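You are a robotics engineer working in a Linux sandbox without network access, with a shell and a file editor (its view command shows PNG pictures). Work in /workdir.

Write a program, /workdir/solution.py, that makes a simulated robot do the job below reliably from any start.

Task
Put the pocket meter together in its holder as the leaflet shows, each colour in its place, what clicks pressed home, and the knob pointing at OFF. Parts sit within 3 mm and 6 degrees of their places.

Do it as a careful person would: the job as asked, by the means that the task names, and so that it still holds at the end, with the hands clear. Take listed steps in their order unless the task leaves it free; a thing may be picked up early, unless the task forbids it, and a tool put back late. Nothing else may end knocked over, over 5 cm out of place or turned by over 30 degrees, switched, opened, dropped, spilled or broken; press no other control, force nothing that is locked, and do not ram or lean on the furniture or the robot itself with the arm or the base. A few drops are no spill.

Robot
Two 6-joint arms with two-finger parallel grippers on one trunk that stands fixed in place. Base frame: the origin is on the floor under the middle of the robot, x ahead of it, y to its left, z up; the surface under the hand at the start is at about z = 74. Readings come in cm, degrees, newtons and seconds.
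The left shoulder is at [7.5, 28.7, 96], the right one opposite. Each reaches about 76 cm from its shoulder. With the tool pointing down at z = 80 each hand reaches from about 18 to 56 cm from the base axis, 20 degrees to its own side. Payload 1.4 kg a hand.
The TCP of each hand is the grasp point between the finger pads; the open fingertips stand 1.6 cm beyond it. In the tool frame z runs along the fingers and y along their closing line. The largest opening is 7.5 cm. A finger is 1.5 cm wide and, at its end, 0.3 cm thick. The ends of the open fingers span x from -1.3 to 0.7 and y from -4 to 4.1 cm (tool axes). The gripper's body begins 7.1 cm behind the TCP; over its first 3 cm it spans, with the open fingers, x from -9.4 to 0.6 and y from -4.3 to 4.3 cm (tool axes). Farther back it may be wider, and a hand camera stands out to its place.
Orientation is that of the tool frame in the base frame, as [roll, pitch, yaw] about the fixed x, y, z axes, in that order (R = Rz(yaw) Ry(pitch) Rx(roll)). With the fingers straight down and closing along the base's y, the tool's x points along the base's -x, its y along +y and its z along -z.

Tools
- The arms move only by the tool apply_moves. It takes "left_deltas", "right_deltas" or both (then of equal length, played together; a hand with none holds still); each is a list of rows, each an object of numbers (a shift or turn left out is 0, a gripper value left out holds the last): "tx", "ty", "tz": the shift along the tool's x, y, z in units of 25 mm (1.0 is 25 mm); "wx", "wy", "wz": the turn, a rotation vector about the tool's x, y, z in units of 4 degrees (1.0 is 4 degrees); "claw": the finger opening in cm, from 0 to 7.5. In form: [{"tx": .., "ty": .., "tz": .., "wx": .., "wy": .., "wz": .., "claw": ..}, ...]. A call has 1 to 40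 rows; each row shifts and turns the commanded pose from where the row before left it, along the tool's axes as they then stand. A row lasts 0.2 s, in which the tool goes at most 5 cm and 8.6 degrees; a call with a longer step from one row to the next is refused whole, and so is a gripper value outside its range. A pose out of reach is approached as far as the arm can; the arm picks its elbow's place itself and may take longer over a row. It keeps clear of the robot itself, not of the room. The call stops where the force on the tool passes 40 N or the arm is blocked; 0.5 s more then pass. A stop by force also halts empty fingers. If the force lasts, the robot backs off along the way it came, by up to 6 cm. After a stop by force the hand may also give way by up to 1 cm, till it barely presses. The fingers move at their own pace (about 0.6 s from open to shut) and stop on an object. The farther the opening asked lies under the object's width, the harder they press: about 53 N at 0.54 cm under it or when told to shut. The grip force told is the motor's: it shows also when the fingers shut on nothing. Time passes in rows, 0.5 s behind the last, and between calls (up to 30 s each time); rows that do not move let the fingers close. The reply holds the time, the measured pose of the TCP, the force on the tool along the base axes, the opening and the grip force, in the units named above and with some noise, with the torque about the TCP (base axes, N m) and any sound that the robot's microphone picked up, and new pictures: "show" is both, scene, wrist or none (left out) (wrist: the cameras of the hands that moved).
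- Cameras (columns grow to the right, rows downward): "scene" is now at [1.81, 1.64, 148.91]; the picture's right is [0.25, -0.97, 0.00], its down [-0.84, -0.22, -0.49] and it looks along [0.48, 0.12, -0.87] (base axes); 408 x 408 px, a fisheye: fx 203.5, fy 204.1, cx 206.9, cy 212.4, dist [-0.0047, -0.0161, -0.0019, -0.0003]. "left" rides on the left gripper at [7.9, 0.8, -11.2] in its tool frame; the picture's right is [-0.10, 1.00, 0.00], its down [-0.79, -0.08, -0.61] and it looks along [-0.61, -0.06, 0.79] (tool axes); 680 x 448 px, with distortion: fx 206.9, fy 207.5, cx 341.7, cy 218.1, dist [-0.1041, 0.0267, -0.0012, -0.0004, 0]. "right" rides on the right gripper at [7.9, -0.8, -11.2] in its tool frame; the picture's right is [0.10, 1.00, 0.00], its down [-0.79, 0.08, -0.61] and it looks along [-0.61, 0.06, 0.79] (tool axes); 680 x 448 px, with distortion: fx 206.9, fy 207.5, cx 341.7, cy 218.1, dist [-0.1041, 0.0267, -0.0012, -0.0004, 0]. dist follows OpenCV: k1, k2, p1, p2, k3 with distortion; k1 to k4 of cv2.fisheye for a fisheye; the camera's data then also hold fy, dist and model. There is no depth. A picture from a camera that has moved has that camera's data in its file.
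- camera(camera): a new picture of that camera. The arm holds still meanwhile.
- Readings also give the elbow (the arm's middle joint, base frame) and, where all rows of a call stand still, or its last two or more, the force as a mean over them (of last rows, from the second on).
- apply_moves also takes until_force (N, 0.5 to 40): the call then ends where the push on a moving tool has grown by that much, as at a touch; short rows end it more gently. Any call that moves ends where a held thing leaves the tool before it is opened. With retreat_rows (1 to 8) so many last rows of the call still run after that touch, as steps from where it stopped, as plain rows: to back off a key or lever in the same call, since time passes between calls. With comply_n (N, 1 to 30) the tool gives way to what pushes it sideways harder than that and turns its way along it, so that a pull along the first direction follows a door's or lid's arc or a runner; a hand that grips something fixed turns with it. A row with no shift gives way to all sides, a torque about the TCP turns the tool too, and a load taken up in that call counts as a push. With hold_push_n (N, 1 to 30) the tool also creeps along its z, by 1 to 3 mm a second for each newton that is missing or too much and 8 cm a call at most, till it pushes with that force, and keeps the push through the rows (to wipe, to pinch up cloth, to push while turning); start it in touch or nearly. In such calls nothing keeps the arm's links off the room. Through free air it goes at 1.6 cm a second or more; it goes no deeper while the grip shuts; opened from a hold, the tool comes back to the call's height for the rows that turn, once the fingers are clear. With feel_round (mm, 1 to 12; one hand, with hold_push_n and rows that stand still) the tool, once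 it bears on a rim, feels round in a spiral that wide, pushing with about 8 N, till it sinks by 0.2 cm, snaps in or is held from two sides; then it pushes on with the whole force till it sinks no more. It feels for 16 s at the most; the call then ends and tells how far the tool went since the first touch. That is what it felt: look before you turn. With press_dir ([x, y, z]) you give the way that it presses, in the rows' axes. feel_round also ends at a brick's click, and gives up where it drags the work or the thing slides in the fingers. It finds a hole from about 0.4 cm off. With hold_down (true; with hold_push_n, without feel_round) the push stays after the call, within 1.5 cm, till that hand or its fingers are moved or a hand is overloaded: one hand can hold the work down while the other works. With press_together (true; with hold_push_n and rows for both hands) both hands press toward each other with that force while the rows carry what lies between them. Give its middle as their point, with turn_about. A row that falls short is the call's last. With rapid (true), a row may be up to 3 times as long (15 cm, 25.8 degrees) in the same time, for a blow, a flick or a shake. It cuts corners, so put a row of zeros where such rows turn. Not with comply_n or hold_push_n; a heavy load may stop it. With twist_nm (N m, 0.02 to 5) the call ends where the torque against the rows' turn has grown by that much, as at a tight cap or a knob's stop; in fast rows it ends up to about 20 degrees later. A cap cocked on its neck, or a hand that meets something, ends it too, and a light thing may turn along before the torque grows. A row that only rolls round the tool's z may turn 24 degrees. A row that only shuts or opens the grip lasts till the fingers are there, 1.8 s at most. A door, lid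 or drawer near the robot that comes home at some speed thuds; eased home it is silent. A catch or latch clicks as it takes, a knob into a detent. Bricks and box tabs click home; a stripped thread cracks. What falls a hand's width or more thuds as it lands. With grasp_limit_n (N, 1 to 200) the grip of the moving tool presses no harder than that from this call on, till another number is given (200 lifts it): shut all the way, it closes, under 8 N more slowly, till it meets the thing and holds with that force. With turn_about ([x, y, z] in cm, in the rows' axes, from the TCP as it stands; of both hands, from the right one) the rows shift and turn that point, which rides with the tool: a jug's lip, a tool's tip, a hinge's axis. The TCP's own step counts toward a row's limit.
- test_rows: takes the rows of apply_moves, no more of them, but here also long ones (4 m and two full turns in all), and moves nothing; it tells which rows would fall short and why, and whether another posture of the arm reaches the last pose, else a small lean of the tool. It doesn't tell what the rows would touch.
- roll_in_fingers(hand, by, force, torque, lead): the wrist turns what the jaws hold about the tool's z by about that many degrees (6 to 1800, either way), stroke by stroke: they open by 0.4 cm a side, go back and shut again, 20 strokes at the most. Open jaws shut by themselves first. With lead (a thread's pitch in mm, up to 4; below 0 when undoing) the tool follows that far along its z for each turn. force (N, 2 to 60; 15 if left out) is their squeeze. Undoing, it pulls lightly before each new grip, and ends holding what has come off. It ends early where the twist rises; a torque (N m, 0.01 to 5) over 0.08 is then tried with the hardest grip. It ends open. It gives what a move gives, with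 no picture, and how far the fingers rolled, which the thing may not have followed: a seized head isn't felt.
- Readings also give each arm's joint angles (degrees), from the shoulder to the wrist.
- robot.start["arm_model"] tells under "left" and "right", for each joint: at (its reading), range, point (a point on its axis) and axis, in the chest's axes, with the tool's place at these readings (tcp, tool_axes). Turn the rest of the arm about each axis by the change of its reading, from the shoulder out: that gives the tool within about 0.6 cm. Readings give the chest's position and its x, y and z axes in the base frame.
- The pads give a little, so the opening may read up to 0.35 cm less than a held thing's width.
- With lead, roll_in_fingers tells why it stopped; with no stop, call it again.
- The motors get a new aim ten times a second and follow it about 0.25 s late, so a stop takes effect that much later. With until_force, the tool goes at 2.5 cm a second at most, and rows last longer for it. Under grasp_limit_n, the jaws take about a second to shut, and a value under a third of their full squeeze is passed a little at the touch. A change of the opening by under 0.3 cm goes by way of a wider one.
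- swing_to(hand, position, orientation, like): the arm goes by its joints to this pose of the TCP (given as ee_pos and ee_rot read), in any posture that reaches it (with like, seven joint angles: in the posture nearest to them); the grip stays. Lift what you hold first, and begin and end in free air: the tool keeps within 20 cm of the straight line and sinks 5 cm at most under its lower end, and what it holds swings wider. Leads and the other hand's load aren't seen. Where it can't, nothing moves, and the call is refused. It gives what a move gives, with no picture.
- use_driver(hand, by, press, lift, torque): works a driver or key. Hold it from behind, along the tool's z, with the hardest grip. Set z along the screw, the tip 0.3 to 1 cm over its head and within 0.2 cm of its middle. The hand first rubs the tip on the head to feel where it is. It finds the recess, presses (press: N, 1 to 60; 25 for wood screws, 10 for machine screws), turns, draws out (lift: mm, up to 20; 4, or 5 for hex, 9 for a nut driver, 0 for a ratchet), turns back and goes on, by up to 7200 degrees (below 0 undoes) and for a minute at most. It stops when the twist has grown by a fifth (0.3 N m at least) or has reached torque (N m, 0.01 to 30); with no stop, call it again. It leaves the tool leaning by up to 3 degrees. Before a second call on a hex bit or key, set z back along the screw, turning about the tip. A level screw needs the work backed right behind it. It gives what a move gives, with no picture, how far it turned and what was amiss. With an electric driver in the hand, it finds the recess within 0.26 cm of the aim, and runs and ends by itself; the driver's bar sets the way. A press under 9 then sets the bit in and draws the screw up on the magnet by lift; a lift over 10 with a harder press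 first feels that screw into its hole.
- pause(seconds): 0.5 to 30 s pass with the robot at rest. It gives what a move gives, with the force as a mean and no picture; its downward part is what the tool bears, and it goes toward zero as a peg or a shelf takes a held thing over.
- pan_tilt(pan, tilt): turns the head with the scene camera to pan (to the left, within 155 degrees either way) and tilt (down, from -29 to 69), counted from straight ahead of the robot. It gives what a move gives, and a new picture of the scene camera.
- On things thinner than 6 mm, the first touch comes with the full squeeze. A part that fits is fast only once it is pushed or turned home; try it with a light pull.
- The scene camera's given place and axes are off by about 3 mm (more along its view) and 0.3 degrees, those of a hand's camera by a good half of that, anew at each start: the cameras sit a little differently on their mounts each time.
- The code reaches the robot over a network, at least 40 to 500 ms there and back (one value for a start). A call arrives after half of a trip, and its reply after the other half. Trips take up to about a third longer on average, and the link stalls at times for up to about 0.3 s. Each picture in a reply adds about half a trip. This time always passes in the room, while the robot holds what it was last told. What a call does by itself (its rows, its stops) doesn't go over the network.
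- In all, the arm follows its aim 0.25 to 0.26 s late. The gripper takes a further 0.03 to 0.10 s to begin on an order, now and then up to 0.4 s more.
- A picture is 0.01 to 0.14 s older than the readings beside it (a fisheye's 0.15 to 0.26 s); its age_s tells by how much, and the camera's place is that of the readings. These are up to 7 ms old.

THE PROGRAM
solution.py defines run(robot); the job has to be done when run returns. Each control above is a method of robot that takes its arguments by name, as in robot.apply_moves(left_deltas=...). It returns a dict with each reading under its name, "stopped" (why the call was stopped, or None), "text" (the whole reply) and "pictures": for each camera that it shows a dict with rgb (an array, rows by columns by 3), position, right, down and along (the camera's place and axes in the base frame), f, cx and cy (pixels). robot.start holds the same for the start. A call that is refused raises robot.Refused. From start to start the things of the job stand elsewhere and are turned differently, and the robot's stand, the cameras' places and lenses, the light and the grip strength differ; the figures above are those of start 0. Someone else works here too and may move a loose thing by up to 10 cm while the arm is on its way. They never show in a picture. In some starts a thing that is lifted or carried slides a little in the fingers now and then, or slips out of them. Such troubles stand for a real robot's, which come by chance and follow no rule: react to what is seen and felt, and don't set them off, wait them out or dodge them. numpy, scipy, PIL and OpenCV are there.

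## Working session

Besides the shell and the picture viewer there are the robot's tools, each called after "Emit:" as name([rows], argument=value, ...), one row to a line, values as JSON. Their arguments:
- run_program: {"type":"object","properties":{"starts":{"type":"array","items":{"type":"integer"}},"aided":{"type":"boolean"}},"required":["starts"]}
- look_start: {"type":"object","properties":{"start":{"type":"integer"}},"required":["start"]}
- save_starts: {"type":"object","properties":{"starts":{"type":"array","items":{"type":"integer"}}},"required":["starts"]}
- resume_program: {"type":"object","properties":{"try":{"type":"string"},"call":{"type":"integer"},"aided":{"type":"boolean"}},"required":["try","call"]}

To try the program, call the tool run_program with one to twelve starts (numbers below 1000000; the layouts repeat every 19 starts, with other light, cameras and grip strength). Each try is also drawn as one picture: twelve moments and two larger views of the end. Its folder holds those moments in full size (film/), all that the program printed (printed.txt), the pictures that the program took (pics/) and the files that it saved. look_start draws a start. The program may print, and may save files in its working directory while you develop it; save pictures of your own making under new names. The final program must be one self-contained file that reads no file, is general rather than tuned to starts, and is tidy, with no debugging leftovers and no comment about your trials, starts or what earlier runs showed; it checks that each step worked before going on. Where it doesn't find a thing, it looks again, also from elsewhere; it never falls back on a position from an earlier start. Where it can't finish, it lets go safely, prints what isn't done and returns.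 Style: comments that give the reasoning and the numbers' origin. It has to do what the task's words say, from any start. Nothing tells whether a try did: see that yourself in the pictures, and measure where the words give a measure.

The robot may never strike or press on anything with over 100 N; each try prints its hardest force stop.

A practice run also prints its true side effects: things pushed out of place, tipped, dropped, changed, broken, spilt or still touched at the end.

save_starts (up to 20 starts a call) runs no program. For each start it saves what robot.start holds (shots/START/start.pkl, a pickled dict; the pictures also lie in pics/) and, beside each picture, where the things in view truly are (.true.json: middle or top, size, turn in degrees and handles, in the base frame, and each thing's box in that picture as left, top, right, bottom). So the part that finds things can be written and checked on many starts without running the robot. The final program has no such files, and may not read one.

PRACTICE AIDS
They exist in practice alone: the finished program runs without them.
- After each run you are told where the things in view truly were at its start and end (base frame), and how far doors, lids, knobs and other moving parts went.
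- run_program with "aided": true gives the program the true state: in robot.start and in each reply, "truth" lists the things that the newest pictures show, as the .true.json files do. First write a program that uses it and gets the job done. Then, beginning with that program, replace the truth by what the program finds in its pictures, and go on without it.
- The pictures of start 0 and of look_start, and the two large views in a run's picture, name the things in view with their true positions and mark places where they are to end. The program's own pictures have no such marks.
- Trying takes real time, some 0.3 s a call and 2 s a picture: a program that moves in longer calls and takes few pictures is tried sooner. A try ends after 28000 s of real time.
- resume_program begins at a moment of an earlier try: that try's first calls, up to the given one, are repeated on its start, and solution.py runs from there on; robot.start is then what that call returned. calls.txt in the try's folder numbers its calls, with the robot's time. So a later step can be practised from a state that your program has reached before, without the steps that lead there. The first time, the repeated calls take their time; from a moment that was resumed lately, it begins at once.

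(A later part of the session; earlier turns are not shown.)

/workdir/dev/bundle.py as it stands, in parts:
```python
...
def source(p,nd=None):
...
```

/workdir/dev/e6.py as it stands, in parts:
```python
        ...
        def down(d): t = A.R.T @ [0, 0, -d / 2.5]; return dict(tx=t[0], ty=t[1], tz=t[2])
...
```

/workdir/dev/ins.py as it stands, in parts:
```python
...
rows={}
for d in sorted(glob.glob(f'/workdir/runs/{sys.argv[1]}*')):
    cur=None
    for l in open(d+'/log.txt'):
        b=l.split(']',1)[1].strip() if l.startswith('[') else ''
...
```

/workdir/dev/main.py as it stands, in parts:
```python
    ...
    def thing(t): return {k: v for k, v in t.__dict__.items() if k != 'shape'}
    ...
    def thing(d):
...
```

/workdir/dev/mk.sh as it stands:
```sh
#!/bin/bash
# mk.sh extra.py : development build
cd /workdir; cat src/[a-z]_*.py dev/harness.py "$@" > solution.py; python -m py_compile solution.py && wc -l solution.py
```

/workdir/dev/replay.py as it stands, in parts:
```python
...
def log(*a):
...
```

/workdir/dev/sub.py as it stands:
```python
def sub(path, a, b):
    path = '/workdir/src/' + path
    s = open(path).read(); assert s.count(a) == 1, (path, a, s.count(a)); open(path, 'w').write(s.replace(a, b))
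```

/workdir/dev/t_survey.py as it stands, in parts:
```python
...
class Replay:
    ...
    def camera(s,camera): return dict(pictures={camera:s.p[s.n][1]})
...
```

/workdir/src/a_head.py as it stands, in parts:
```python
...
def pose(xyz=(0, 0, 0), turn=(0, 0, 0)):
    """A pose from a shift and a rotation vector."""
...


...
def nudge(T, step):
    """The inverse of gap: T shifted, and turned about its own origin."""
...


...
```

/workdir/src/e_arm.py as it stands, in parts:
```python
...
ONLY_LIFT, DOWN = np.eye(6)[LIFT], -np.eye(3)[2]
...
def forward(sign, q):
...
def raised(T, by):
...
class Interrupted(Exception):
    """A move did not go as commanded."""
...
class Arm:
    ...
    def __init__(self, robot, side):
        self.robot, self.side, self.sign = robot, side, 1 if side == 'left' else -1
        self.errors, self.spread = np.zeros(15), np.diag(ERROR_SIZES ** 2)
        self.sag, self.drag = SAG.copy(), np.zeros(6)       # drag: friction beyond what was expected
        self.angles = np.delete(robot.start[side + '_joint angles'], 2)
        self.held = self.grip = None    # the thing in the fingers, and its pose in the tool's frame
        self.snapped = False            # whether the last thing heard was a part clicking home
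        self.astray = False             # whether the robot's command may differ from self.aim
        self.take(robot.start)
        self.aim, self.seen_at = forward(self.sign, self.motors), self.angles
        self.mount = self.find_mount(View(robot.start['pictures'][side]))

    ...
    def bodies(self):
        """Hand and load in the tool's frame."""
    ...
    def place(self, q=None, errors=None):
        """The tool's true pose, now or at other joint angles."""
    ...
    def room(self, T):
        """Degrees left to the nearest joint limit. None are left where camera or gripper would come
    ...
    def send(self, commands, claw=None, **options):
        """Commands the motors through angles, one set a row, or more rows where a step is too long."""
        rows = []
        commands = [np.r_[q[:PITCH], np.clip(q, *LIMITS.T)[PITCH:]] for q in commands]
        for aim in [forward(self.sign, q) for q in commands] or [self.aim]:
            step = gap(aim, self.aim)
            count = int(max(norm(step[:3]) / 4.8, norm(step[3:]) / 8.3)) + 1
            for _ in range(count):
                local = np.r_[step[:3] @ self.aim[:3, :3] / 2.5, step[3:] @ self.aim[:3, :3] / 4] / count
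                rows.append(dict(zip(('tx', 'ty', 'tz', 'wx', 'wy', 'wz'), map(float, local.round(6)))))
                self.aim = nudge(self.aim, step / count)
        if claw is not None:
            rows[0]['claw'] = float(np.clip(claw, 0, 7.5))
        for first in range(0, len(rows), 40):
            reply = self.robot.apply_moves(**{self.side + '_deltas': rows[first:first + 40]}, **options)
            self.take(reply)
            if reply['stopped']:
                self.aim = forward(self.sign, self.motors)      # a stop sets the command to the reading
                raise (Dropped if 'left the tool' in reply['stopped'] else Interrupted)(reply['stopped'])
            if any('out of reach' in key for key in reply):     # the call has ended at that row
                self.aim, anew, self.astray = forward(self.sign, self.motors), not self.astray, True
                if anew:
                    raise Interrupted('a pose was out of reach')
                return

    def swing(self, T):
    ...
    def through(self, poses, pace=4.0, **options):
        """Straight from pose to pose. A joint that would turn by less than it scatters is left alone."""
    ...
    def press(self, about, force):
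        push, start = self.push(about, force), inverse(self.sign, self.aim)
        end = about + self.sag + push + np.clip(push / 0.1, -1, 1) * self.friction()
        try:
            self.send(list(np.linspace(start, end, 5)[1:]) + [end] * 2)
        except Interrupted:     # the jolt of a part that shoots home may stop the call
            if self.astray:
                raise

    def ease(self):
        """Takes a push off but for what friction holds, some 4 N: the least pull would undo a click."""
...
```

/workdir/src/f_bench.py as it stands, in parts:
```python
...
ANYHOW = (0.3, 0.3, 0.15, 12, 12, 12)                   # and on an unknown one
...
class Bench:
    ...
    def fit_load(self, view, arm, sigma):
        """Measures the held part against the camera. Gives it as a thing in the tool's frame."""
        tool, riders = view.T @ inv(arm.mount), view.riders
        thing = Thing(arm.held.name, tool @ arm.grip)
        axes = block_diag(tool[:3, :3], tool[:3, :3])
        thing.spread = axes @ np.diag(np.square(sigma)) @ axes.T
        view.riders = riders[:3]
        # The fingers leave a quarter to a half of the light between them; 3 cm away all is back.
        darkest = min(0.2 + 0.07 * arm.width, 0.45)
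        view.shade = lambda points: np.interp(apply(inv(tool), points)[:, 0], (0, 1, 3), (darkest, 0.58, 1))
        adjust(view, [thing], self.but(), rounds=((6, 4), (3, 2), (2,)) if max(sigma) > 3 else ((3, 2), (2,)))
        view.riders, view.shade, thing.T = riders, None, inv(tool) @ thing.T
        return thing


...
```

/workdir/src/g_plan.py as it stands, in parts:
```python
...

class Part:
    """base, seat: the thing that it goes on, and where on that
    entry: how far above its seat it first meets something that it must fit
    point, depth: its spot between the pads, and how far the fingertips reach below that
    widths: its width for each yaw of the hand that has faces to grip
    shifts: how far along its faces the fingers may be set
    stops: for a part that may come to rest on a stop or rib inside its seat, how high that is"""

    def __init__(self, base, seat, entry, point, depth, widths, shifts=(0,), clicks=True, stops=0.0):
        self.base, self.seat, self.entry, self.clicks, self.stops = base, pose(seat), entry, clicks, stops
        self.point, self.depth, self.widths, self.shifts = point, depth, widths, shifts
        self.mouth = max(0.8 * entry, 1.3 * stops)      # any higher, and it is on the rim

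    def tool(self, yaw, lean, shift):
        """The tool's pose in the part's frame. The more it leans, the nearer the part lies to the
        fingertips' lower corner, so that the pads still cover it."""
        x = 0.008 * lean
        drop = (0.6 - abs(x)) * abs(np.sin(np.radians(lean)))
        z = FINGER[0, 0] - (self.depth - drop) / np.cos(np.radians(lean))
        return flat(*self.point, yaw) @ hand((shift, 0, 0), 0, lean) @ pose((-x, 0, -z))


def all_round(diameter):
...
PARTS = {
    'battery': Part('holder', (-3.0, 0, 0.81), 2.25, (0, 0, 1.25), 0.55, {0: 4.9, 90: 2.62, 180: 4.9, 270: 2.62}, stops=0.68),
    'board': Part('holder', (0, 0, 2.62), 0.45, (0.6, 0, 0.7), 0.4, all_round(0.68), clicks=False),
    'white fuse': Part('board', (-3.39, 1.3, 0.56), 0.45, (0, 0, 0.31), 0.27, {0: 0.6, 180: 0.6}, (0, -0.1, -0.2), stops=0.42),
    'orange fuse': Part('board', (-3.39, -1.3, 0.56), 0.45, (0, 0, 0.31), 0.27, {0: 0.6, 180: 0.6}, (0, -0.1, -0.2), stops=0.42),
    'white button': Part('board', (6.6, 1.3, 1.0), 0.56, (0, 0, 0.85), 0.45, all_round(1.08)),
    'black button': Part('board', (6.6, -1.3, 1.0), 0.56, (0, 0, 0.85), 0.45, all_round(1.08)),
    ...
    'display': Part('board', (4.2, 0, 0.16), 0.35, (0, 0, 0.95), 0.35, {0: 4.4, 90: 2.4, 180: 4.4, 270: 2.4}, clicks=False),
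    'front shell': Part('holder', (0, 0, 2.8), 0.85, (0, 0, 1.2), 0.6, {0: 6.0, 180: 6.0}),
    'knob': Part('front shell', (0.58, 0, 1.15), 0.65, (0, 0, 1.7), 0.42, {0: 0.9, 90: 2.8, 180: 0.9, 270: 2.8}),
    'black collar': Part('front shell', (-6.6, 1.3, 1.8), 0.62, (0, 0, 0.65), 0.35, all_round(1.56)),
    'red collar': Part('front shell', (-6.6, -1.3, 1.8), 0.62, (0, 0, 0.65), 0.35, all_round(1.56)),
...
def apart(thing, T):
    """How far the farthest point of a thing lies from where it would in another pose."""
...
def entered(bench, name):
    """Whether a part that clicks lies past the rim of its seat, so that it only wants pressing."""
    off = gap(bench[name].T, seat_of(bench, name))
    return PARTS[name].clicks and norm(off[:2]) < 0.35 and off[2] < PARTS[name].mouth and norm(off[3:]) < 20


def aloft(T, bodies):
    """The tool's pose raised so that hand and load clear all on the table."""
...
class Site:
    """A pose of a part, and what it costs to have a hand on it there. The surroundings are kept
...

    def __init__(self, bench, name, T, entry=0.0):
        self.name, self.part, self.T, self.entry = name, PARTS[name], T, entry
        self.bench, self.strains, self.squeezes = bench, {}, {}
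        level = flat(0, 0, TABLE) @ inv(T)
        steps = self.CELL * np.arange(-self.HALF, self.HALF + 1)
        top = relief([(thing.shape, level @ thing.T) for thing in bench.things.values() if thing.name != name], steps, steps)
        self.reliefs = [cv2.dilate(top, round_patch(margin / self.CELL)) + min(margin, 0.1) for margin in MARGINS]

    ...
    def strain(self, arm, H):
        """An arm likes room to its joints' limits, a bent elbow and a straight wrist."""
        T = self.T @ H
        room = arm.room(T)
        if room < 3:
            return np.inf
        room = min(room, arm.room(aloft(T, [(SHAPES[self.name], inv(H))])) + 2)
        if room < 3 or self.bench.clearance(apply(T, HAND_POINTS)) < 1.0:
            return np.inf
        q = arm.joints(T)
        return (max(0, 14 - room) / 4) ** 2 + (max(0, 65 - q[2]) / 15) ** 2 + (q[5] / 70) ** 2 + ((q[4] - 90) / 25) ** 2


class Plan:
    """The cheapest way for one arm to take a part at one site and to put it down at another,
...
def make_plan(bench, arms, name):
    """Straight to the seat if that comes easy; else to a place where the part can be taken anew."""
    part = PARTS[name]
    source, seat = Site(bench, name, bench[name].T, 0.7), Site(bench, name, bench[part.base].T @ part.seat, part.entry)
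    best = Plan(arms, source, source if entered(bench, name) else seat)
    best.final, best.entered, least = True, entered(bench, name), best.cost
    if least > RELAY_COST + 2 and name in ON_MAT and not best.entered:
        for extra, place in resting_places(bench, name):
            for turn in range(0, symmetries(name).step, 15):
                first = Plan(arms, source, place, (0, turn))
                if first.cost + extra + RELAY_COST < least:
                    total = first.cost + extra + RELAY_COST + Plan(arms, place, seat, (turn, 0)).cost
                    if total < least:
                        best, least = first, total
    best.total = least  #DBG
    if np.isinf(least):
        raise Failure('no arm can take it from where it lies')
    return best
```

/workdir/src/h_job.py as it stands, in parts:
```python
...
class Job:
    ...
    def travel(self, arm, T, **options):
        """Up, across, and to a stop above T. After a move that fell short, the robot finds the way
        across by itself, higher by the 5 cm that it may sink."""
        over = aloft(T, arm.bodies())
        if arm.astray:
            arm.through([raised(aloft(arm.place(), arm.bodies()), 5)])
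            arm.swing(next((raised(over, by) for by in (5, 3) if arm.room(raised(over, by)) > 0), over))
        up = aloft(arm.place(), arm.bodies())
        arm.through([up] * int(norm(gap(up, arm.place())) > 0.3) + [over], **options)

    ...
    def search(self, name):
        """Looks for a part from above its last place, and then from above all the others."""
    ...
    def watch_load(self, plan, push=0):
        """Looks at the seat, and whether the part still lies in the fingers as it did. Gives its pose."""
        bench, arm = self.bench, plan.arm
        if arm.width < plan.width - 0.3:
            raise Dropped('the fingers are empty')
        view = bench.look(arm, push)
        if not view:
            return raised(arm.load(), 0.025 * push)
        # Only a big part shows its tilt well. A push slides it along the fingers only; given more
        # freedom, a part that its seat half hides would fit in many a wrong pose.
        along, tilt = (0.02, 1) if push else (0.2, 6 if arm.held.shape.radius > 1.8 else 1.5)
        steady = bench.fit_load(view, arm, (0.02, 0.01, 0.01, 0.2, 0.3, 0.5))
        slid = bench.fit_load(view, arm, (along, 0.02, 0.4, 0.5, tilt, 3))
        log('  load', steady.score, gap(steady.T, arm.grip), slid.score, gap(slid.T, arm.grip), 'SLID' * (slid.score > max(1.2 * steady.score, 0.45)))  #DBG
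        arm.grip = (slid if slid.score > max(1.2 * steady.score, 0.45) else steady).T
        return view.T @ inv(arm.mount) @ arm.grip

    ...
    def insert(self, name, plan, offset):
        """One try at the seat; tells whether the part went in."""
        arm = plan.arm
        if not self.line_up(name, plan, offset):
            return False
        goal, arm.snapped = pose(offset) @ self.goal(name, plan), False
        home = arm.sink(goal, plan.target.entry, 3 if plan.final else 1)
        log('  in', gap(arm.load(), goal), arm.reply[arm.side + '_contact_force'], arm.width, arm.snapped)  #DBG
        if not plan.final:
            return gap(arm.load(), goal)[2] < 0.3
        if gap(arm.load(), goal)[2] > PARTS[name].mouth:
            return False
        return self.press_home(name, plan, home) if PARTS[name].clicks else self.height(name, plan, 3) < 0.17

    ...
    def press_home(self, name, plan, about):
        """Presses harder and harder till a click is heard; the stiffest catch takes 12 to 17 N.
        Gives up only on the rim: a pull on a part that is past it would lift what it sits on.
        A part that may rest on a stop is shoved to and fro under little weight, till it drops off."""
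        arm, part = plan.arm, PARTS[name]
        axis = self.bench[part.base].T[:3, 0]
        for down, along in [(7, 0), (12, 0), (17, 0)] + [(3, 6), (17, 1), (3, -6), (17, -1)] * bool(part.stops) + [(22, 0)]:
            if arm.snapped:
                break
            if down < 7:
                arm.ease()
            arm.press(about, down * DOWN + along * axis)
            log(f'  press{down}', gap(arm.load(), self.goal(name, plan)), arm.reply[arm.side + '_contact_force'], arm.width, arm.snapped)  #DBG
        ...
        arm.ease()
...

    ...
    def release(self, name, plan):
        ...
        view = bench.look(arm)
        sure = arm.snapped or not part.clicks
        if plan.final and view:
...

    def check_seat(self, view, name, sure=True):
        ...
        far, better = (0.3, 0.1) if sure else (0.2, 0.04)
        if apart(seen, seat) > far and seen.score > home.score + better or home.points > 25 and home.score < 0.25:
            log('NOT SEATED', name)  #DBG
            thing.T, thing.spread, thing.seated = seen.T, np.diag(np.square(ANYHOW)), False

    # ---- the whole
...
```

```bash
cd /workdir; export OMP_NUM_THREADS=1 OPENBLAS_NUM_THREADS=1; cat > /tmp/ed.py <<'EOF'
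exec(open('dev/sub.py').read())
# A: bookkeeping
sub('e_arm.py', '''        rows = []
        commands = [np.r_''', '''        rows, aims = [], []
        commands = [np.r_''')
sub('e_arm.py', '''                self.aim = nudge(self.aim, step / count)
''', '''                self.aim = nudge(self.aim, step / count)
                aims.append(self.aim)
''')
sub('e_arm.py', '''            if any('out of reach' in key for key in reply):     # the call has ended at that row
                self.aim, anew, self.astray = forward(self.sign, self.motors), not self.astray, True
                if anew:
                    raise Interrupted('a pose was out of reach')
                return
''', '''            short = re.search(r'out of reach.*?row (\\d+)', reply['text'])
            if short:       # the call has ended at that row, and its command stands
                self.aim, self.astray = aims[first + int(short[1]) - 1], True
                raise Interrupted('a pose was out of reach')
''')
sub('e_arm.py', '''        try:
            self.send(list(np.linspace(start, end, 5)[1:]) + [end] * 2)
        except Interrupted:     # the jolt of a part that shoots home may stop the call
            if self.astray:
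                raise
''', '''        with contextlib.suppress(Interrupted):      # the jolt of a part that shoots home may stop the call
            self.send(list(np.linspace(start, end, 5)[1:]) + [end] * 2)
''')
sub('e_arm.py', '''        self.astray = False             # whether the robot's command may differ from self.aim''', '''        self.astray = False             # whether a move has fallen short since the last swing''')
sub('h_job.py', '''            arm.through([raised(aloft(arm.place(), arm.bodies()), 5)])
''', '''            with contextlib.suppress(Interrupted):
                arm.through([raised(aloft(arm.place(), arm.bodies()), 5)])
''')
sub('g_plan.py', '''    def __init__(self, bench, name, T, entry=0.0):
        self.name, self.part, self.T, self.entry = name, PARTS[name], T, entry
''', '''    def __init__(self, bench, name, T, entry=0.0, seat=False):
        self.name, self.part, self.T, self.entry, self.seat = name, PARTS[name], T, entry, seat
''')
sub('g_plan.py', '''        """An arm likes room to its joints' limits, a bent elbow and a straight wrist."""''',
'''        """An arm likes room to its joints' limits, a bent elbow and a straight wrist. For a hard
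        press its command goes some 2 cm down and back, and there it needs room as well."""''')
sub('g_plan.py', '''        return (max(0, 14 - room) / 4) ** 2 + (max(0, 65 - q[2]) / 15) ** 2 + (q[5] / 70) ** 2 + ((q[4] - 90) / 25) ** 2
''', '''        hemmed = self.seat and self.part.catch == STIFF and arm.room(pose((-2, 0, -2)) @ T) < 0
        return (8 * hemmed + (max(0, 14 - room) / 4) ** 2 + (max(0, 65 - q[2]) / 15) ** 2
                + (q[5] / 70) ** 2 + ((q[4] - 90) / 25) ** 2)
''')
sub('g_plan.py', '''    source, seat = Site(bench, name, bench[name].T, 0.7), Site(bench, name, bench[part.base].T @ part.seat, part.entry)
''', '''    source = Site(bench, name, bench[name].T, 0.7, entered(bench, name))
    seat = Site(bench, name, bench[part.base].T @ part.seat, part.entry, True)
''')
sub('g_plan.py', '''    best = Plan(arms, source, source if entered(bench, name) else seat)
    best.final, best.entered, least = True, entered(bench, name), best.cost
''', '''    best = Plan(arms, source, source if source.seat else seat)
    best.final, best.entered, least = True, source.seat, best.cost
''')
# C: catches
sub('g_plan.py', '''class Part:
''', '''NO_CATCH, LIGHT, STIFF = 0, 12, 22      # N; light catches take at 3 to 7, stiff ones at up to 17


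class Part:
''')
sub('g_plan.py', '''    shifts: how far along its faces the fingers may be set
''', '''    catch: how hard it may be pressed to make it click
    shifts: how far along its faces the fingers may be set
''')
sub('g_plan.py', '''    def __init__(self, base, seat, entry, point, depth, widths, shifts=(0,), clicks=True, stops=0.0):
        self.base, self.seat, self.entry, self.clicks, self.stops = base, pose(seat), entry, clicks, stops
''', '''    def __init__(self, base, seat, entry, point, depth, widths, catch, shifts=(0,), stops=0.0):
        self.base, self.seat, self.entry, self.catch, self.stops = base, pose(seat), entry, catch, stops
''')
sub('g_plan.py', '''        self.mouth = max(0.8 * entry, 1.3 * stops)      # any higher, and it is on the rim
''', '''        # Any higher, and it is on the rim; past that, only a stiff catch or a stop holds a part up.
        self.mouth = 0.4 * entry if catch == LIGHT else max(0.8 * entry, 1.3 * stops)
''')
s=open('src/g_plan.py').read()
s=s.replace("270: 2.62}, stops=0.68)","270: 2.62}, STIFF, stops=0.68)").replace(", clicks=False)",", NO_CATCH)").replace("180: 0.6}, (0, -0.1","180: 0.6}, STIFF, (0, -0.1")
s=s.replace("all_round(1.08))","all_round(1.08), LIGHT)").replace("all_round(1.56))","all_round(1.56), LIGHT)").replace("180: 6.0})","180: 6.0}, STIFF)").replace("270: 2.8})","270: 2.8}, LIGHT)")
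s=s.replace("PARTS[name].clicks and","PARTS[name].catch > 0 and")
open('src/g_plan.py','w').write(s)
sub('h_job.py', "if PARTS[name].clicks else", "if PARTS[name].catch else")
sub('h_job.py', "sure = arm.snapped or not part.clicks", "sure = arm.snapped or not part.catch")
sub('h_job.py', '''        """Presses harder and harder till a click is heard; the stiffest catch takes 12 to 17 N.
        Gives up only on the rim: a pull on a part that is past it would lift what it sits on.
''', '''        """Presses harder and harder till a click is heard. Gives up only on the rim: a pull on a
        part that is past it would lift what it sits on.
''')
sub('h_job.py', '''            if arm.snapped:
                break
            if down < 7:''', '''            if arm.snapped or down > part.catch:
                break
            if down < 7:''')
# B: slides
sub('f_bench.py', '''        """Measures the held part against the camera. Gives it as a thing in the tool's frame."""''',
'''        """Measures the held part against the camera, with a doubt `sigma` along level axes: x along
        the pads, y across them and z upright. Gives it as a thing in the tool's frame."""''')
sub('f_bench.py', '''        axes = block_diag(tool[:3, :3], tool[:3, :3])
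''', '''        level = np.c_[np.cross(tool[:3, 1], DOWN), tool[:3, 1], DOWN]
        axes = block_diag(level, level)
''')
sub('h_job.py', '''        # Only a big part shows its tilt well. A push slides it along the fingers only; given more
        # freedom, a part that its seat half hides would fit in many a wrong pose.
        along, tilt = (0.02, 1) if push else (0.2, 6 if arm.held.shape.radius > 1.8 else 1.5)
''', '''        # Weight and push slide a part up or down. Only a big one in free air shows its distance and
        # tilt as well; given that freedom, a small or half hidden one would fit in many a wrong pose.
        along, tilt = (0.02, 1) if push else (0.15, 6) if arm.held.shape.radius > 1.8 else (0.04, 1.5)
''')
# D
sub('h_job.py', '''        if apart(seen, seat) > far and seen.score > home.score + better or home.points > 25 and home.score < 0.25:
            log('NOT SEATED', name)  #DBG
            thing.T, thing.spread, thing.seated = seen.T, np.diag(np.square(ANYHOW)), False
''', '''        if apart(seen, seat) > far and seen.score > max(home.score + better, 0.4):
            log('NOT SEATED', name)  #DBG
            thing.T, thing.spread, thing.seated = seen.T, np.diag(np.square(ANYHOW)), False
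        elif home.points > 25 and home.score < 0.25:
            log('NOT SEATED, missing', name)  #DBG
            thing.seated, thing.missed = False, True
''')
EOF
python /tmp/ed.py; grep -n "clicks" src/*.py dev/*.py | grep -v '"""' | head; grep -n "'battery': Part" -A12 src/g_plan.py | cut -c1-170; cat dev/replay.py
```

```text
38:    'battery': Part('holder', (-3.0, 0, 0.81), 2.25, (0, 0, 1.25), 0.55, {0: 4.9, 90: 2.62, 180: 4.9, 270: 2.62}, STIFF, stops=0.68),
39-    'board': Part('holder', (0, 0, 2.62), 0.45, (0.6, 0, 0.7), 0.4, all_round(0.68), NO_CATCH),
40-    'white fuse': Part('board', (-3.39, 1.3, 0.56), 0.45, (0, 0, 0.31), 0.27, {0: 0.6, 180: 0.6}, STIFF, (0, -0.1, -0.2), stops=0.42),
41-    'orange fuse': Part('board', (-3.39, -1.3, 0.56), 0.45, (0, 0, 0.31), 0.27, {0: 0.6, 180: 0.6}, STIFF, (0, -0.1, -0.2), stops=0.42),
42-    'white button': Part('board', (6.6, 1.3, 1.0), 0.56, (0, 0, 0.85), 0.45, all_round(1.08), LIGHT),
43-    'black button': Part('board', (6.6, -1.3, 1.0), 0.56, (0, 0, 0.85), 0.45, all_round(1.08), LIGHT),
44-    'rotor': Part('board', (0.6, 0, 0.18), 0.95, (0, 0, 0.97), 0.42, all_round(1.55), NO_CATCH),
45-    'display': Part('board', (4.2, 0, 0.16), 0.35, (0, 0, 0.95), 0.35, {0: 4.4, 90: 2.4, 180: 4.4, 270: 2.4}, NO_CATCH),
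46-    'front shell': Part('holder', (0, 0, 2.8), 0.85, (0, 0, 1.2), 0.6, {0: 6.0, 180: 6.0}, STIFF),
47-    'knob': Part('front shell', (0.58, 0, 1.15), 0.65, (0, 0, 1.7), 0.42, {0: 0.9, 90: 2.8, 180: 0.9, 270: 2.8}, LIGHT),
48-    'black collar': Part('front shell', (-6.6, 1.3, 1.8), 0.62, (0, 0, 0.65), 0.35, all_round(1.56), LIGHT),
49-    'red collar': Part('front shell', (-6.6, -1.3, 1.8), 0.62, (0, 0, 0.65), 0.35, all_round(1.56), LIGHT),
50-}
# replay.py RUN : runs the present sources on the recorded replies; saves what each look saw
exec(open('/workdir/dev/lib.py').read())
import copy
run=sys.argv[1]; cs=calls(run); P=pictures(run); d=glob.glob(f'/workdir/runs/{run}*')[0]
class Fake:
    Refused=ValueError
    def __init__(s):
        s.start=cs[0][3]; s.n=0; s.t=0
        for c in ('left','right','scene'): s.start['pictures'][c]=loadpic(f'{d}/pics/000_{c}.png')
    def __getattr__(s,name):
        def call(**kw):
            s.n+=1; n,nm,k,r=cs[s.n]; assert nm==name and n<int(os.environ.get('UPTO',9999)),(n,nm,name)
            if n in P: r['pictures']={P[n][0]:P[n][1]}
            return r
        return call
REC=Fake(); out={}
def log(*a):
    t=' '.join(str(round(x,2) if isinstance(x,float) else x) for x in a)
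    if len(sys.argv)>2 and re.search(sys.argv[2],t) and REC.n>=int((sys.argv+[0])[3]): print(REC.n,re.sub(' +',' ',t).replace('0.','.')[:170])
look=Bench.look
def mylook(self,arm,push=0):
    v=look(self,arm,push)
    if v: out[REC.n]=dict(side=arm.side,motors=arm.motors,angles=arm.angles,push=push,errors=arm.errors,T=v.T,rgb=v.rgb.clip(0,255).astype(np.uint8),pic={k:x for k,x in P[REC.n][1].items() if k!='rgb'},mount=arm.mount,width=arm.width,held=arm.held and arm.held.name,grip=arm.grip,things={k:(t.T,t.seated) for k,t in self.things.items()})
    return v
Bench.look=mylook
try:
    job=Job(REC); job.survey()
    for name in PARTS: job.fit(name)
except Exception as e: print(repr(e))
pickle.dump(out,open(f'/tmp/looks_{run}.pkl','wb')); print(run,len(out))
```

```bash
cd /workdir; export OMP_NUM_THREADS=1 OPENBLAS_NUM_THREADS=1; UPTO=148 python dev/replay.py 026_start158 'load|grip|height' 110 2>&1 | tail -14;  UPTO=128 python dev/replay.py 025_start165 'load|grip|height' 118 2>&1 | tail -5
```

```text
116  grip slip [-.044 -. -.08 -. .078 . ] fit [-.001 -.002 -. -.032 -.001 .008] dz [-.016 -.013 . -.162 .216 -.043]
119  load .31 [-.007 . -. .004 .025 .001] .58 [-.025 -.001 -.079 -.008 .027 -.041] SLID
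121  load .72 [-.005 . . -.002 .002 .002] .68 [-.008 -. -.005 -.014 -.224 .038] 
123  load .72 [-.004 . . -.004 -.003 .002] .73 [-.007 -. -.002 -.019 -.228 .072] 
136  grip slip [ .04 -. -.124 . .361 -. ] fit [-.056 .003 .005 .014 .044 -.003] dz [ .067 .018 -.014 .094 .018 -.11 ]
139  load .68 [-.003 -.001 . -.002 -.007 .003] .71 [ .004 -.003 .045 -.016 -.358 .015] 
141  load .5 [ .008 -.001 . -.004 -.03 .003] .59 [ .019 -.002 .074 -.015 -.117 -.022] 
AssertionError((144, 'camera', 'apply_moves'))
026_start158 47
AssertionError((31, 'apply_moves', 'camera'))
025_start165 11
```

```bash
cd /workdir; bash dev/mk.sh dev/main.py; cp -r src old/src027
```

```text
1827 solution.py
```

Emit:
run_program(starts=[174,177,159,161])

```text
start 174: the program ran to its end; ended at 578 s after 315 calls; force stops 0; side effects: none; picture: runs/027_start174/film.png
truly, at the start (base frame, cm): meter board middle [41.2, 27.0, 77.1], turned -104.0 degrees; display block middle [51.7, -11.2, 75.5], turned 10.0 degrees; switch rotor middle [51.0, -6.8, 75.5], turned 7.0 degrees; block battery middle [43.1, -0.4, 75.6], turned 59.0 degrees; white fuse middle [33.9, -1.8, 75.9], turned -88.0 degrees; orange fuse middle [33.8, 2.2, 75.9], turned -88.0 degrees; white button middle [33.6, -10.4, 75.5], turned -88.0 degrees; black button middle [33.5, -6.2, 75.5], turned -88.0 degrees; meter front shell middle [43.3, 35.4, 75.7], turned -104.0 degrees; range knob middle [44.4, -9.0, 76.0], turned -88.0 degrees; black socket collar middle [36.8, -10.5, 75.3], turned -164.0 degrees; red socket collar middle [51.9, 3.5, 75.3], turned 53.0 degrees; parts board middle [42.2, -3.5, 75.0], turned -88.0 degrees; meter back shell middle [38.5, 13.0, 75.8], turned -90.0 degrees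; folded grey t-shirt middle [36.9, -33.7, 76.9], turned -89.0 degrees; folded grey t-shirt middle [37.6, -33.4, 74.9], turned -91.0 degrees
truly, at the end (base frame, cm): meter board middle [38.5, 13.0, 77.9], turned -90.0 degrees; display block middle [42.7, 13.0, 77.5], turned 90.0 degrees; white button middle [45.1, 14.3, 78.3], turned -58.0 degrees; black button middle [45.1, 11.7, 78.3], turned -58.0 degrees; meter front shell middle [38.5, 13.0, 77.7], turned -90.0 degrees; range knob middle [39.1, 13.0, 79.0], turned -89.0 degrees; black socket collar middle [31.9, 14.3, 79.1], turned -137.0 degrees; red socket collar middle [31.9, 11.7, 79.1], turned 24.0 degrees; remote control middle [24.5, -55.5, 74.8], turned -88.0 degrees; folded grey t-shirt middle [36.9, -33.7, 76.9], turned -89.0 degrees; mended tuner middle [40.3, -55.0, 74.9], turned -2.0 degrees; folded grey t-shirt middle [37.6, -33.4, 74.9], turned -91.0 degrees; parts board middle [42.3, 31.4, 74.9], turned -104.0 degrees; battery pack middle [50.7, -58.0, 74.8], turned -94.0 degrees; meter back shell middle [38.5, 13.0, 75.8], turned -90.0 degrees
The meter is together, with the knob at OFF.

start 177: the program ran to its end; ended at 551 s after 283 calls; force stops 0; side effects: none; picture: runs/027_start177/film.png
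truly, at the start (base frame, cm): meter board middle [37.5, 27.3, 77.1], turned -102.0 degrees; display block middle [50.2, -7.5, 75.5], turned -82.0 degrees; switch rotor middle [37.7, -10.5, 75.5], turned 128.0 degrees; block battery middle [49.0, 1.7, 75.6], turned -82.0 degrees; white fuse middle [33.1, -3.2, 75.9], turned -82.0 degrees; orange fuse middle [32.6, 0.7, 75.9], turned -82.0 degrees; white button middle [42.3, -4.4, 75.5], turned -91.0 degrees; black button middle [45.5, -2.1, 75.5], turned -164.0 degrees; meter front shell middle [39.3, 35.8, 75.7], turned -102.0 degrees; range knob middle [44.2, -9.3, 76.0], turned -82.0 degrees; black socket collar middle [38.5, 3.5, 75.3], turned -33.0 degrees; red socket collar middle [38.1, -5.0, 75.3], turned -82.0 degrees; parts board middle [41.5, -4.1, 75.0], turned -82.0 degrees; meter back shell middle [38.5, 13.0, 75.8], turned -90.0 degrees; parts board middle [38.5, 31.7, 74.9], turned -102.0 degrees; folded grey t-shirt middle [36.9, -33.7, 76.9], turned -89.0 degrees
truly, at the end (base frame, cm): meter board middle [38.4, 13.1, 77.9], turned -90.0 degrees; display block middle [42.6, 13.1, 77.5], turned -90.0 degrees; white button middle [45.0, 14.4, 78.3], turned -61.0 degrees; black button middle [45.0, 11.8, 78.3], turned -147.0 degrees; meter front shell middle [38.5, 13.0, 77.7], turned -90.0 degrees; range knob middle [39.1, 13.0, 79.0], turned -90.0 degrees; black socket collar middle [31.9, 14.3, 79.1], turned -25.0 degrees; red socket collar middle [31.9, 11.7, 79.1], turned -66.0 degrees; remote control middle [24.5, -55.5, 74.8], turned -88.0 degrees; folded grey t-shirt middle [36.9, -33.7, 76.9], turned -89.0 degrees; mended tuner middle [40.3, -55.0, 74.9], turned -2.0 degrees; folded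 grey t-shirt middle [37.6, -33.4, 74.9], turned -91.0 degrees; parts board middle [38.5, 31.7, 74.9], turned -102.0 degrees; battery pack middle [50.7, -58.0, 74.8], turned -94.0 degrees; meter back shell middle [38.5, 13.0, 75.8], turned -90.0 degrees
The meter is together, with the knob at OFF.

start 159: the program ran to its end; ended at 634 s after 304 calls; force stops 0; side effects: none; picture: runs/027_start159/film.png
truly, at the start (base frame, cm): meter board middle [47.5, 15.8, 77.1], turned -80.0 degrees; display block middle [50.7, -14.9, 75.5], turned -21.0 degrees; switch rotor middle [38.2, -12.4, 75.5], turned 29.0 degrees; block battery middle [49.5, -7.2, 75.6], turned -87.0 degrees; white fuse middle [33.3, -10.8, 75.9], turned -87.0 degrees; orange fuse middle [33.1, -6.8, 75.9], turned -87.0 degrees; white button middle [39.7, -20.2, 75.5], turned 15.0 degrees; black button middle [32.2, -18.9, 75.5], turned -72.0 degrees; meter front shell middle [45.9, 24.4, 75.7], turned -80.0 degrees; range knob middle [43.8, -17.8, 76.0], turned -87.0 degrees; black socket collar middle [37.8, -6.9, 75.3], turned 2.0 degrees; red socket collar middle [44.7, -14.0, 75.3], turned -120.0 degrees; parts board middle [41.6, -12.4, 75.0], turned -87.0 degrees; meter back shell middle [48.5, 3.0, 75.8], turned -90.0 degrees; parts board middle [46.7, 20.2, 74.9], turned -80.0 degrees; folded grey t-shirt middle [46.9, -43.7, 76.9], turned -89.0 degrees
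truly, at the end (base frame, cm): meter board middle [48.5, 2.9, 77.9], turned -90.0 degrees; display block middle [52.7, 3.0, 77.5], turned -90.0 degrees; white button middle [55.1, 4.3, 78.3], turned 30.0 degrees; black button middle [55.1, 1.7, 78.3], turned -42.0 degrees; meter front shell middle [48.5, 3.0, 77.7], turned -90.0 degrees; range knob middle [49.1, 3.0, 79.0], turned -90.0 degrees; black socket collar middle [41.9, 4.2, 79.1], turned 17.0 degrees; red socket collar middle [41.9, 1.6, 79.1], turned -101.0 degrees; remote control middle [34.5, -65.5, 74.8], turned -88.0 degrees; folded grey t-shirt middle [46.9, -43.7, 76.9], turned -89.0 degrees; folded grey t-shirt middle [47.6, -43.4, 74.9], turned -91.0 degrees; mended tuner middle [50.3, -65.0, 74.9], turned -2.0 degrees; parts board middle [46.7, 20.2, 74.9], turned -80.0 degrees
The meter is together, with the knob at OFF.

start 161: the program ran to its end; ended at 585 s after 316 calls; force stops 0; side effects: none; picture: runs/027_start161/film.png
truly, at the start (base frame, cm): meter board middle [53.5, 29.5, 77.1], turned -90.0 degrees; display block middle [50.2, -4.8, 75.5], turned -49.0 degrees; switch rotor middle [38.7, -4.5, 75.5], turned 158.0 degrees; block battery middle [52.2, 5.4, 75.6], turned -96.0 degrees; white fuse middle [35.6, 4.2, 75.9], turned -96.0 degrees; orange fuse middle [36.0, 8.2, 75.9], turned -96.0 degrees; white button middle [34.7, -0.7, 75.5], turned -91.0 degrees; black button middle [38.6, 10.6, 75.5], turned -37.0 degrees; meter front shell middle [53.5, 38.2, 75.7], turned -90.0 degrees; range knob middle [41.6, 0.2, 75.9], turned 3.0 degrees; black socket collar middle [46.1, 0.6, 75.3], turned 120.0 degrees; red socket collar middle [51.6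, 0.5, 75.3], turned 125.0 degrees; remote control middle [39.5, -50.5, 74.8], turned -88.0 degrees; meter back shell middle [53.5, 18.0, 75.8], turned -90.0 degrees; folded grey t-shirt middle [51.9, -28.7, 76.9], turned -89.0 degrees; parts board middle [53.5, 34.0, 74.9], turned -90.0 degrees
truly, at the end (base frame, cm): meter board middle [53.5, 18.1, 77.9], turned -90.0 degrees; display block middle [57.7, 18.1, 77.5], turned -90.0 degrees; white button middle [60.1, 19.4, 78.3], turned -60.0 degrees; black button middle [60.1, 16.8, 78.3], turned -20.0 degrees; meter front shell middle [53.5, 18.1, 77.7], turned -90.0 degrees; range knob middle [54.1, 18.1, 79.0], turned -90.0 degrees; black socket collar middle [46.9, 19.3, 79.1], turned 132.0 degrees; red socket collar middle [46.9, 16.7, 79.1], turned 139.0 degrees; remote control middle [39.5, -50.5, 74.8], turned -88.0 degrees; mended tuner middle [55.4, -50.0, 74.9], turned -2.0 degrees; folded grey t-shirt middle [51.9, -28.7, 76.9], turned -89.0 degrees; parts board middle [53.5, 34.0, 74.9], turned -90.0 degrees; folded grey t-shirt middle [52.6, -28.4, 74.9], turned -91.0 degrees
The meter is together, with the knob at OFF.
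```

```bash
cd /workdir; cat > dev/odd.py <<'EOF'
# odd.py RUN : only what went otherwise than plainly
import glob,re,sys
def sq(s): return re.sub(r'\b0\.(\d)',r'.\1',re.sub(r' +',' ',s).replace('[ ','[').replace(' ]',']'))
for d in sorted(glob.glob(f'/workdir/runs/{sys.argv[1]}*')):
    L=open(d+'/log.txt').read().splitlines(); eps=[]
    for l in L:
        n=l.split()[0][1:]
        m=re.search(r"PLAN (.*?) (True|False) \('(.).*?\(([\d.]+)\).*'lean', (-?\d+)",l)
        if m: eps.append(dict(part=m[1],final=m[2]=='True',head=f'{m[1]}@{n} {m[3]}{m[5]}'+'>'*(m[2]!='True'),ev=[],odd=False)); continue
        if not eps: continue
        e=eps[-1]
        m=re.search(r"\] +(in|press\d+) \[(.*?)\].* (True|False)",l)
        if m: e['ev'].append(f"{m[1].replace('press','p')}({10*float(m[2].split()[2]):.1f})"+'*'*(m[3]=='True'))
        m=re.search(r"height (\S+)",l)
        if m: e['ev'].append(f'h{10*float(m[1]):.1f}')
        if 'SLID' in l: m=re.search(r'load (\S+) \[.*?\] (\S+) (\[.*?\])',sq(l)); e['ev'].append(f'SLID{n}:{m[1]}>{m[2]}{m[3]}'); e['odd']=True
        m=re.search(r'(INTERRUPTED|NOT SEATED|BACK|CAME ALONG|RESTORE|REFUSED|STOPPED|Traceback|TUMBLE).*',l)
        if m: e['ev'].append('<'+sq(m[0])[:70]+'>'); e['odd']=True
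        m=re.search(r"'heard': '(.*?)'",l)
        if m and m[1]!='snap': e['ev'].append(f'heard{n}:'+m[1]); e['odd']=True
        if m and 'snap' in m[1]: e['snap']=True
        m=re.search(r"\] find (.*?) (nothing|merit.*?\])",sq(l))
        if m: e['ev'].append(f'find{n}:{m[1]} {m[2]}')
    print('==',d.split('start')[1])
    for i,e in enumerate(eps):
        s=' '.join(e['ev']); click=e['part'] not in('board','rotor','display')
        if e['odd'] or s.count('in(')!=1 or (e['final'] and click and not e.get('snap')) or 'p3' in s or 'find' in s: print('  ',e['head'],s[:400])
EOF
python dev/odd.py 027
```

```text
== 159
   battery@18 r16 find20:battery merit .53 score .77 205 [43.71 -6.27 74.8]
== 161
   battery@16 l16 find21:battery merit .75 score .89 206 [47.37 6.78 74.81]
== 174
   white fuse@53 l8 in(0.8) p7(-0.2) h2.1 p12(-3.3) p17(-4.2) p3(0.4) p17(-4.9)*
   white button@130 l16 SLID142:.39>.49[-.02 -0. -.07 -.03 -.03 -.03] in(-1.6)*
== 177
   white fuse@64 l24 
   white button@106 l16 find110:white button nothing SLID119:.49>.6[-.02 -0. -.07 -0. -.02 .02] in(-2.0)*
```

Emit:
run_program(starts=[162,163,164,166])

```text
start 162: the program ran to its end; ended at 723 s after 379 calls; force stops 0; side effects: none; picture: runs/028_start162/film.png
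truly, at the start (base frame, cm): meter board middle [50.6, 16.5, 77.1], turned -75.0 degrees; display block middle [60.1, -15.8, 75.5], turned 10.0 degrees; switch rotor middle [52.6, -11.2, 75.5], turned -88.0 degrees; block battery middle [59.8, -9.7, 75.6], turned -43.0 degrees; white fuse middle [42.3, -12.7, 75.9], turned -88.0 degrees; orange fuse middle [42.1, -8.7, 75.9], turned -88.0 degrees; meter front shell middle [48.4, 24.9, 75.7], turned -75.0 degrees; range knob middle [52.3, -16.1, 75.9], turned -11.0 degrees; black socket collar middle [47.0, -6.9, 75.3], turned -67.0 degrees; meter back shell middle [48.5, 3.0, 75.8], turned -90.0 degrees; parts board middle [50.5, -14.4, 75.0], turned -88.0 degrees; parts board middle [49.4, 20.9, 74.9], turned -75.0 degrees; folded grey t-shirt middle [46.9, -43.7, 76.9], turned -89.0 degrees; folded grey t-shirt middle [47.6, -43.4, 74.9], turned -91.0 degrees
truly, at the end (base frame, cm): meter board middle [48.5, 3.0, 77.9], turned -90.0 degrees; display block middle [52.7, 3.1, 77.5], turned 90.0 degrees; switch rotor middle [49.1, 3.0, 77.5], turned -71.0 degrees; white button middle [55.1, 4.4, 78.3], turned 3.0 degrees; black button middle [55.1, 1.8, 78.3], turned 49.0 degrees; meter front shell middle [48.5, 3.0, 77.7], turned -90.0 degrees; range knob middle [49.1, 3.0, 79.0], turned -90.0 degrees; black socket collar middle [41.9, 4.3, 79.1], turned -52.0 degrees; red socket collar middle [41.9, 1.7, 79.1], turned 169.0 degrees; folded grey t-shirt middle [46.9, -43.7, 76.9], turned -89.0 degrees; remote control middle [34.5, -65.5, 74.8], turned -88.0 degrees; folded grey t-shirt middle [47.6, -43.4, 74.9], turned -91.0 degrees; mended tuner middle [50.3, -65.0, 74.9], turned -2.0 degrees; parts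 board middle [49.4, 20.9, 74.9], turned -75.0 degrees; green plug middle [60.7, 59.4, 74.6], turned 90.0 degrees
The meter is together, with the knob at OFF.

start 163: the program ran to its end; ended at 1063 s after 482 calls; force stops 9, the hardest at 48 N; side effects: none; picture: runs/028_start163/film.png
truly, at the start (base frame, cm): meter board middle [50.1, 8.2, 77.1], turned -97.0 degrees; display block middle [50.9, -25.8, 76.0], turned 103.0 degrees; switch rotor middle [51.1, -13.4, 75.5], turned -97.0 degrees; block battery middle [57.3, -14.3, 75.6], turned -97.0 degrees; white fuse middle [40.6, -15.0, 75.9], turned -97.0 degrees; orange fuse middle [41.2, -11.1, 75.9], turned -97.0 degrees; white button middle [41.4, -23.8, 75.5], turned -150.0 degrees; meter front shell middle [51.1, 16.9, 75.7], turned -97.0 degrees; range knob middle [45.6, -17.4, 75.9], turned 120.0 degrees; black socket collar middle [38.5, -24.7, 75.3], turned 79.0 degrees; red socket collar middle [40.6, -20.1, 75.3], turned -163.0 degrees; parts board middle [48.5, -18.1, 75.0], turned -97.0 degrees; meter back shell middle [48.5, -2.0, 75.8], turned -90.0 degrees; parts board middle [50.6, 12.7, 74.9], turned -97.0 degrees; folded grey t-shirt middle [46.9, -48.7, 76.9], turned -89.0 degrees; folded grey t-shirt middle [47.6, -48.4, 74.9], turned -91.0 degrees
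truly, at the end (base frame, cm): meter board middle [48.4, -2.0, 77.9], turned -90.0 degrees; display block middle [49.7, -26.4, 75.5], turned 96.0 degrees; switch rotor middle [49.0, -2.0, 77.5], turned -90.0 degrees; white fuse middle [45.0, -0.7, 77.5], turned -90.0 degrees; orange fuse middle [45.0, -3.3, 77.5], turned -90.0 degrees; white button middle [55.0, -0.7, 78.3], turned -134.0 degrees; black button middle [55.0, -3.3, 78.3], turned 118.0 degrees; meter front shell middle [51.1, 16.9, 75.7], turned -97.0 degrees; range knob middle [43.4, -17.3, 75.9], turned 116.0 degrees; black socket collar middle [35.9, -24.2, 75.3], turned 76.0 degrees; red socket collar middle [38.3, -19.7, 75.3], turned -167.0 degrees; folded grey t-shirt middle [46.9, -48.7, 76.9], turned -89.0 degrees; folded grey t-shirt middle [47.6, -48.4, 74.9], turned -91.0 degrees; remote control middle [34.5, -70.5, 74.8], turned -88.0 degrees; mended tuner middle [50.4, -70.0, 74.9], turned -2.0 degrees; parts board middle [46.3, -18.2, 75.0], turned -101.0 degrees
Stopped at display: it would not go home.
Not in place: display, front shell, knob, black collar, red collar.

start 164: the program ran to its end; ended at 683 s after 330 calls; force stops 0; side effects: none; picture: runs/028_start164/film.png
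truly, at the start (base frame, cm): meter board middle [36.8, 20.3, 77.1], turned -102.0 degrees; display block middle [47.9, -8.0, 75.5], turned 99.0 degrees; switch rotor middle [39.6, -2.5, 75.5], turned -83.0 degrees; block battery middle [45.8, -0.8, 75.6], turned 89.0 degrees; white fuse middle [29.8, -6.6, 75.9], turned -83.0 degrees; orange fuse middle [29.3, -2.7, 75.9], turned -83.0 degrees; white button middle [32.9, -16.2, 75.5], turned -150.0 degrees; black button middle [34.7, -8.5, 75.5], turned -177.0 degrees; meter front shell middle [38.7, 28.8, 75.7], turned -102.0 degrees; range knob middle [38.9, -7.7, 75.9], turned 35.0 degrees; black socket collar middle [38.7, -13.2, 75.3], turned -37.0 degrees; red socket collar middle [42.9, -12.0, 75.3], turned 61.0 degrees; parts board middle [38.2, -7.7, 75.0], turned -83.0 degrees; meter back shell middle [38.5, 8.0, 75.8], turned -90.0 degrees; folded grey t-shirt middle [36.9, -38.7, 76.9], turned -89.0 degrees; parts board middle [37.8, 24.7, 74.9], turned -102.0 degrees
truly, at the end (base frame, cm): meter board middle [38.5, 8.0, 77.9], turned -90.0 degrees; display block middle [42.7, 8.1, 77.5], turned 90.0 degrees; white button middle [45.1, 9.4, 78.3], turned -135.0 degrees; black button middle [45.1, 6.8, 78.3], turned -163.0 degrees; meter front shell middle [38.5, 8.0, 77.7], turned -90.0 degrees; range knob middle [39.1, 8.0, 79.0], turned -90.0 degrees; black socket collar middle [31.9, 9.3, 79.1], turned 9.0 degrees; red socket collar middle [31.9, 6.7, 79.1], turned 92.0 degrees; folded grey t-shirt middle [36.9, -38.7, 76.9], turned -89.0 degrees; remote control middle [24.5, -60.5, 74.8], turned -88.0 degrees; folded grey t-shirt middle [37.6, -38.4, 74.9], turned -91.0 degrees; mended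 tuner middle [40.3, -60.0, 74.9], turned -2.0 degrees; parts board middle [37.8, 24.7, 74.9], turned -102.0 degrees; battery pack middle [50.7, -63.0, 74.8], turned -94.0 degrees
The meter is together, with the knob at OFF.

start 166: the program ran to its end; ended at 318 s after 132 calls; force stops 0; side effects: none; picture: runs/028_start166/film.png
truly, at the start (base frame, cm): meter board middle [38.1, 20.9, 77.1], turned -75.0 degrees; display block middle [36.0, -8.8, 75.5], turned -2.0 degrees; switch rotor middle [35.9, -0.6, 75.5], turned -91.0 degrees; block battery middle [43.2, -6.2, 75.6], turned -152.0 degrees; white fuse middle [25.7, -6.6, 75.9], turned -87.0 degrees; orange fuse middle [25.6, -2.6, 75.9], turned -87.0 degrees; white button middle [25.5, -15.2, 75.5], turned -87.0 degrees; black button middle [43.7, -16.1, 75.5], turned 151.0 degrees; meter front shell middle [35.8, 29.3, 75.7], turned -75.0 degrees; range knob middle [36.3, -13.7, 76.0], turned -87.0 degrees; black socket collar middle [30.6, -2.4, 75.3], turned -52.0 degrees; red socket collar middle [30.8, -16.8, 75.3], turned 130.0 degrees; meter back shell middle [43.5, 8.0, 75.8], turned -90.0 degrees; parts board middle [36.9, 25.2, 74.9], turned -75.0 degrees; parts board middle [34.0, -8.3, 75.0], turned -87.0 degrees; pocket meter leaflet middle [68.9, 7.7, 87.3], turned -80.0 degrees
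truly, at the end (base frame, cm): meter board middle [43.5, 8.0, 77.9], turned -90.0 degrees; display block middle [36.0, -8.6, 75.5], turned -2.0 degrees; switch rotor middle [35.9, -0.4, 75.5], turned -91.0 degrees; white fuse middle [40.0, 9.3, 77.6], turned -90.0 degrees; orange fuse middle [25.6, -2.3, 75.9], turned -88.0 degrees; white button middle [25.4, -14.9, 75.5], turned -88.0 degrees; black button middle [43.6, -16.1, 75.5], turned 151.0 degrees; meter front shell middle [35.8, 29.3, 75.7], turned -75.0 degrees; range knob middle [36.2, -13.5, 76.0], turned -88.0 degrees; black socket collar middle [30.5, -2.2, 75.3], turned -53.0 degrees; red socket collar middle [30.6, -16.6, 75.3], turned 130.0 degrees; remote control middle [29.5, -60.5, 74.8], turned -88.0 degrees; folded grey t-shirt middle [41.9, -38.7, 76.9], turned -89.0 degrees; folded grey t-shirt middle [42.6, -38.4, 74.9], turned -91.0 degrees; mended tuner middle [45.3, -60.0, 74.9], turned -2.0 degrees; parts board middle [36.9, 25.2, 74.9], turned -75.0 degrees
Stopped at orange fuse: it could not be gripped.
Not in place: orange fuse, white button, black button, rotor, display, front shell, knob, black collar, red collar.
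```

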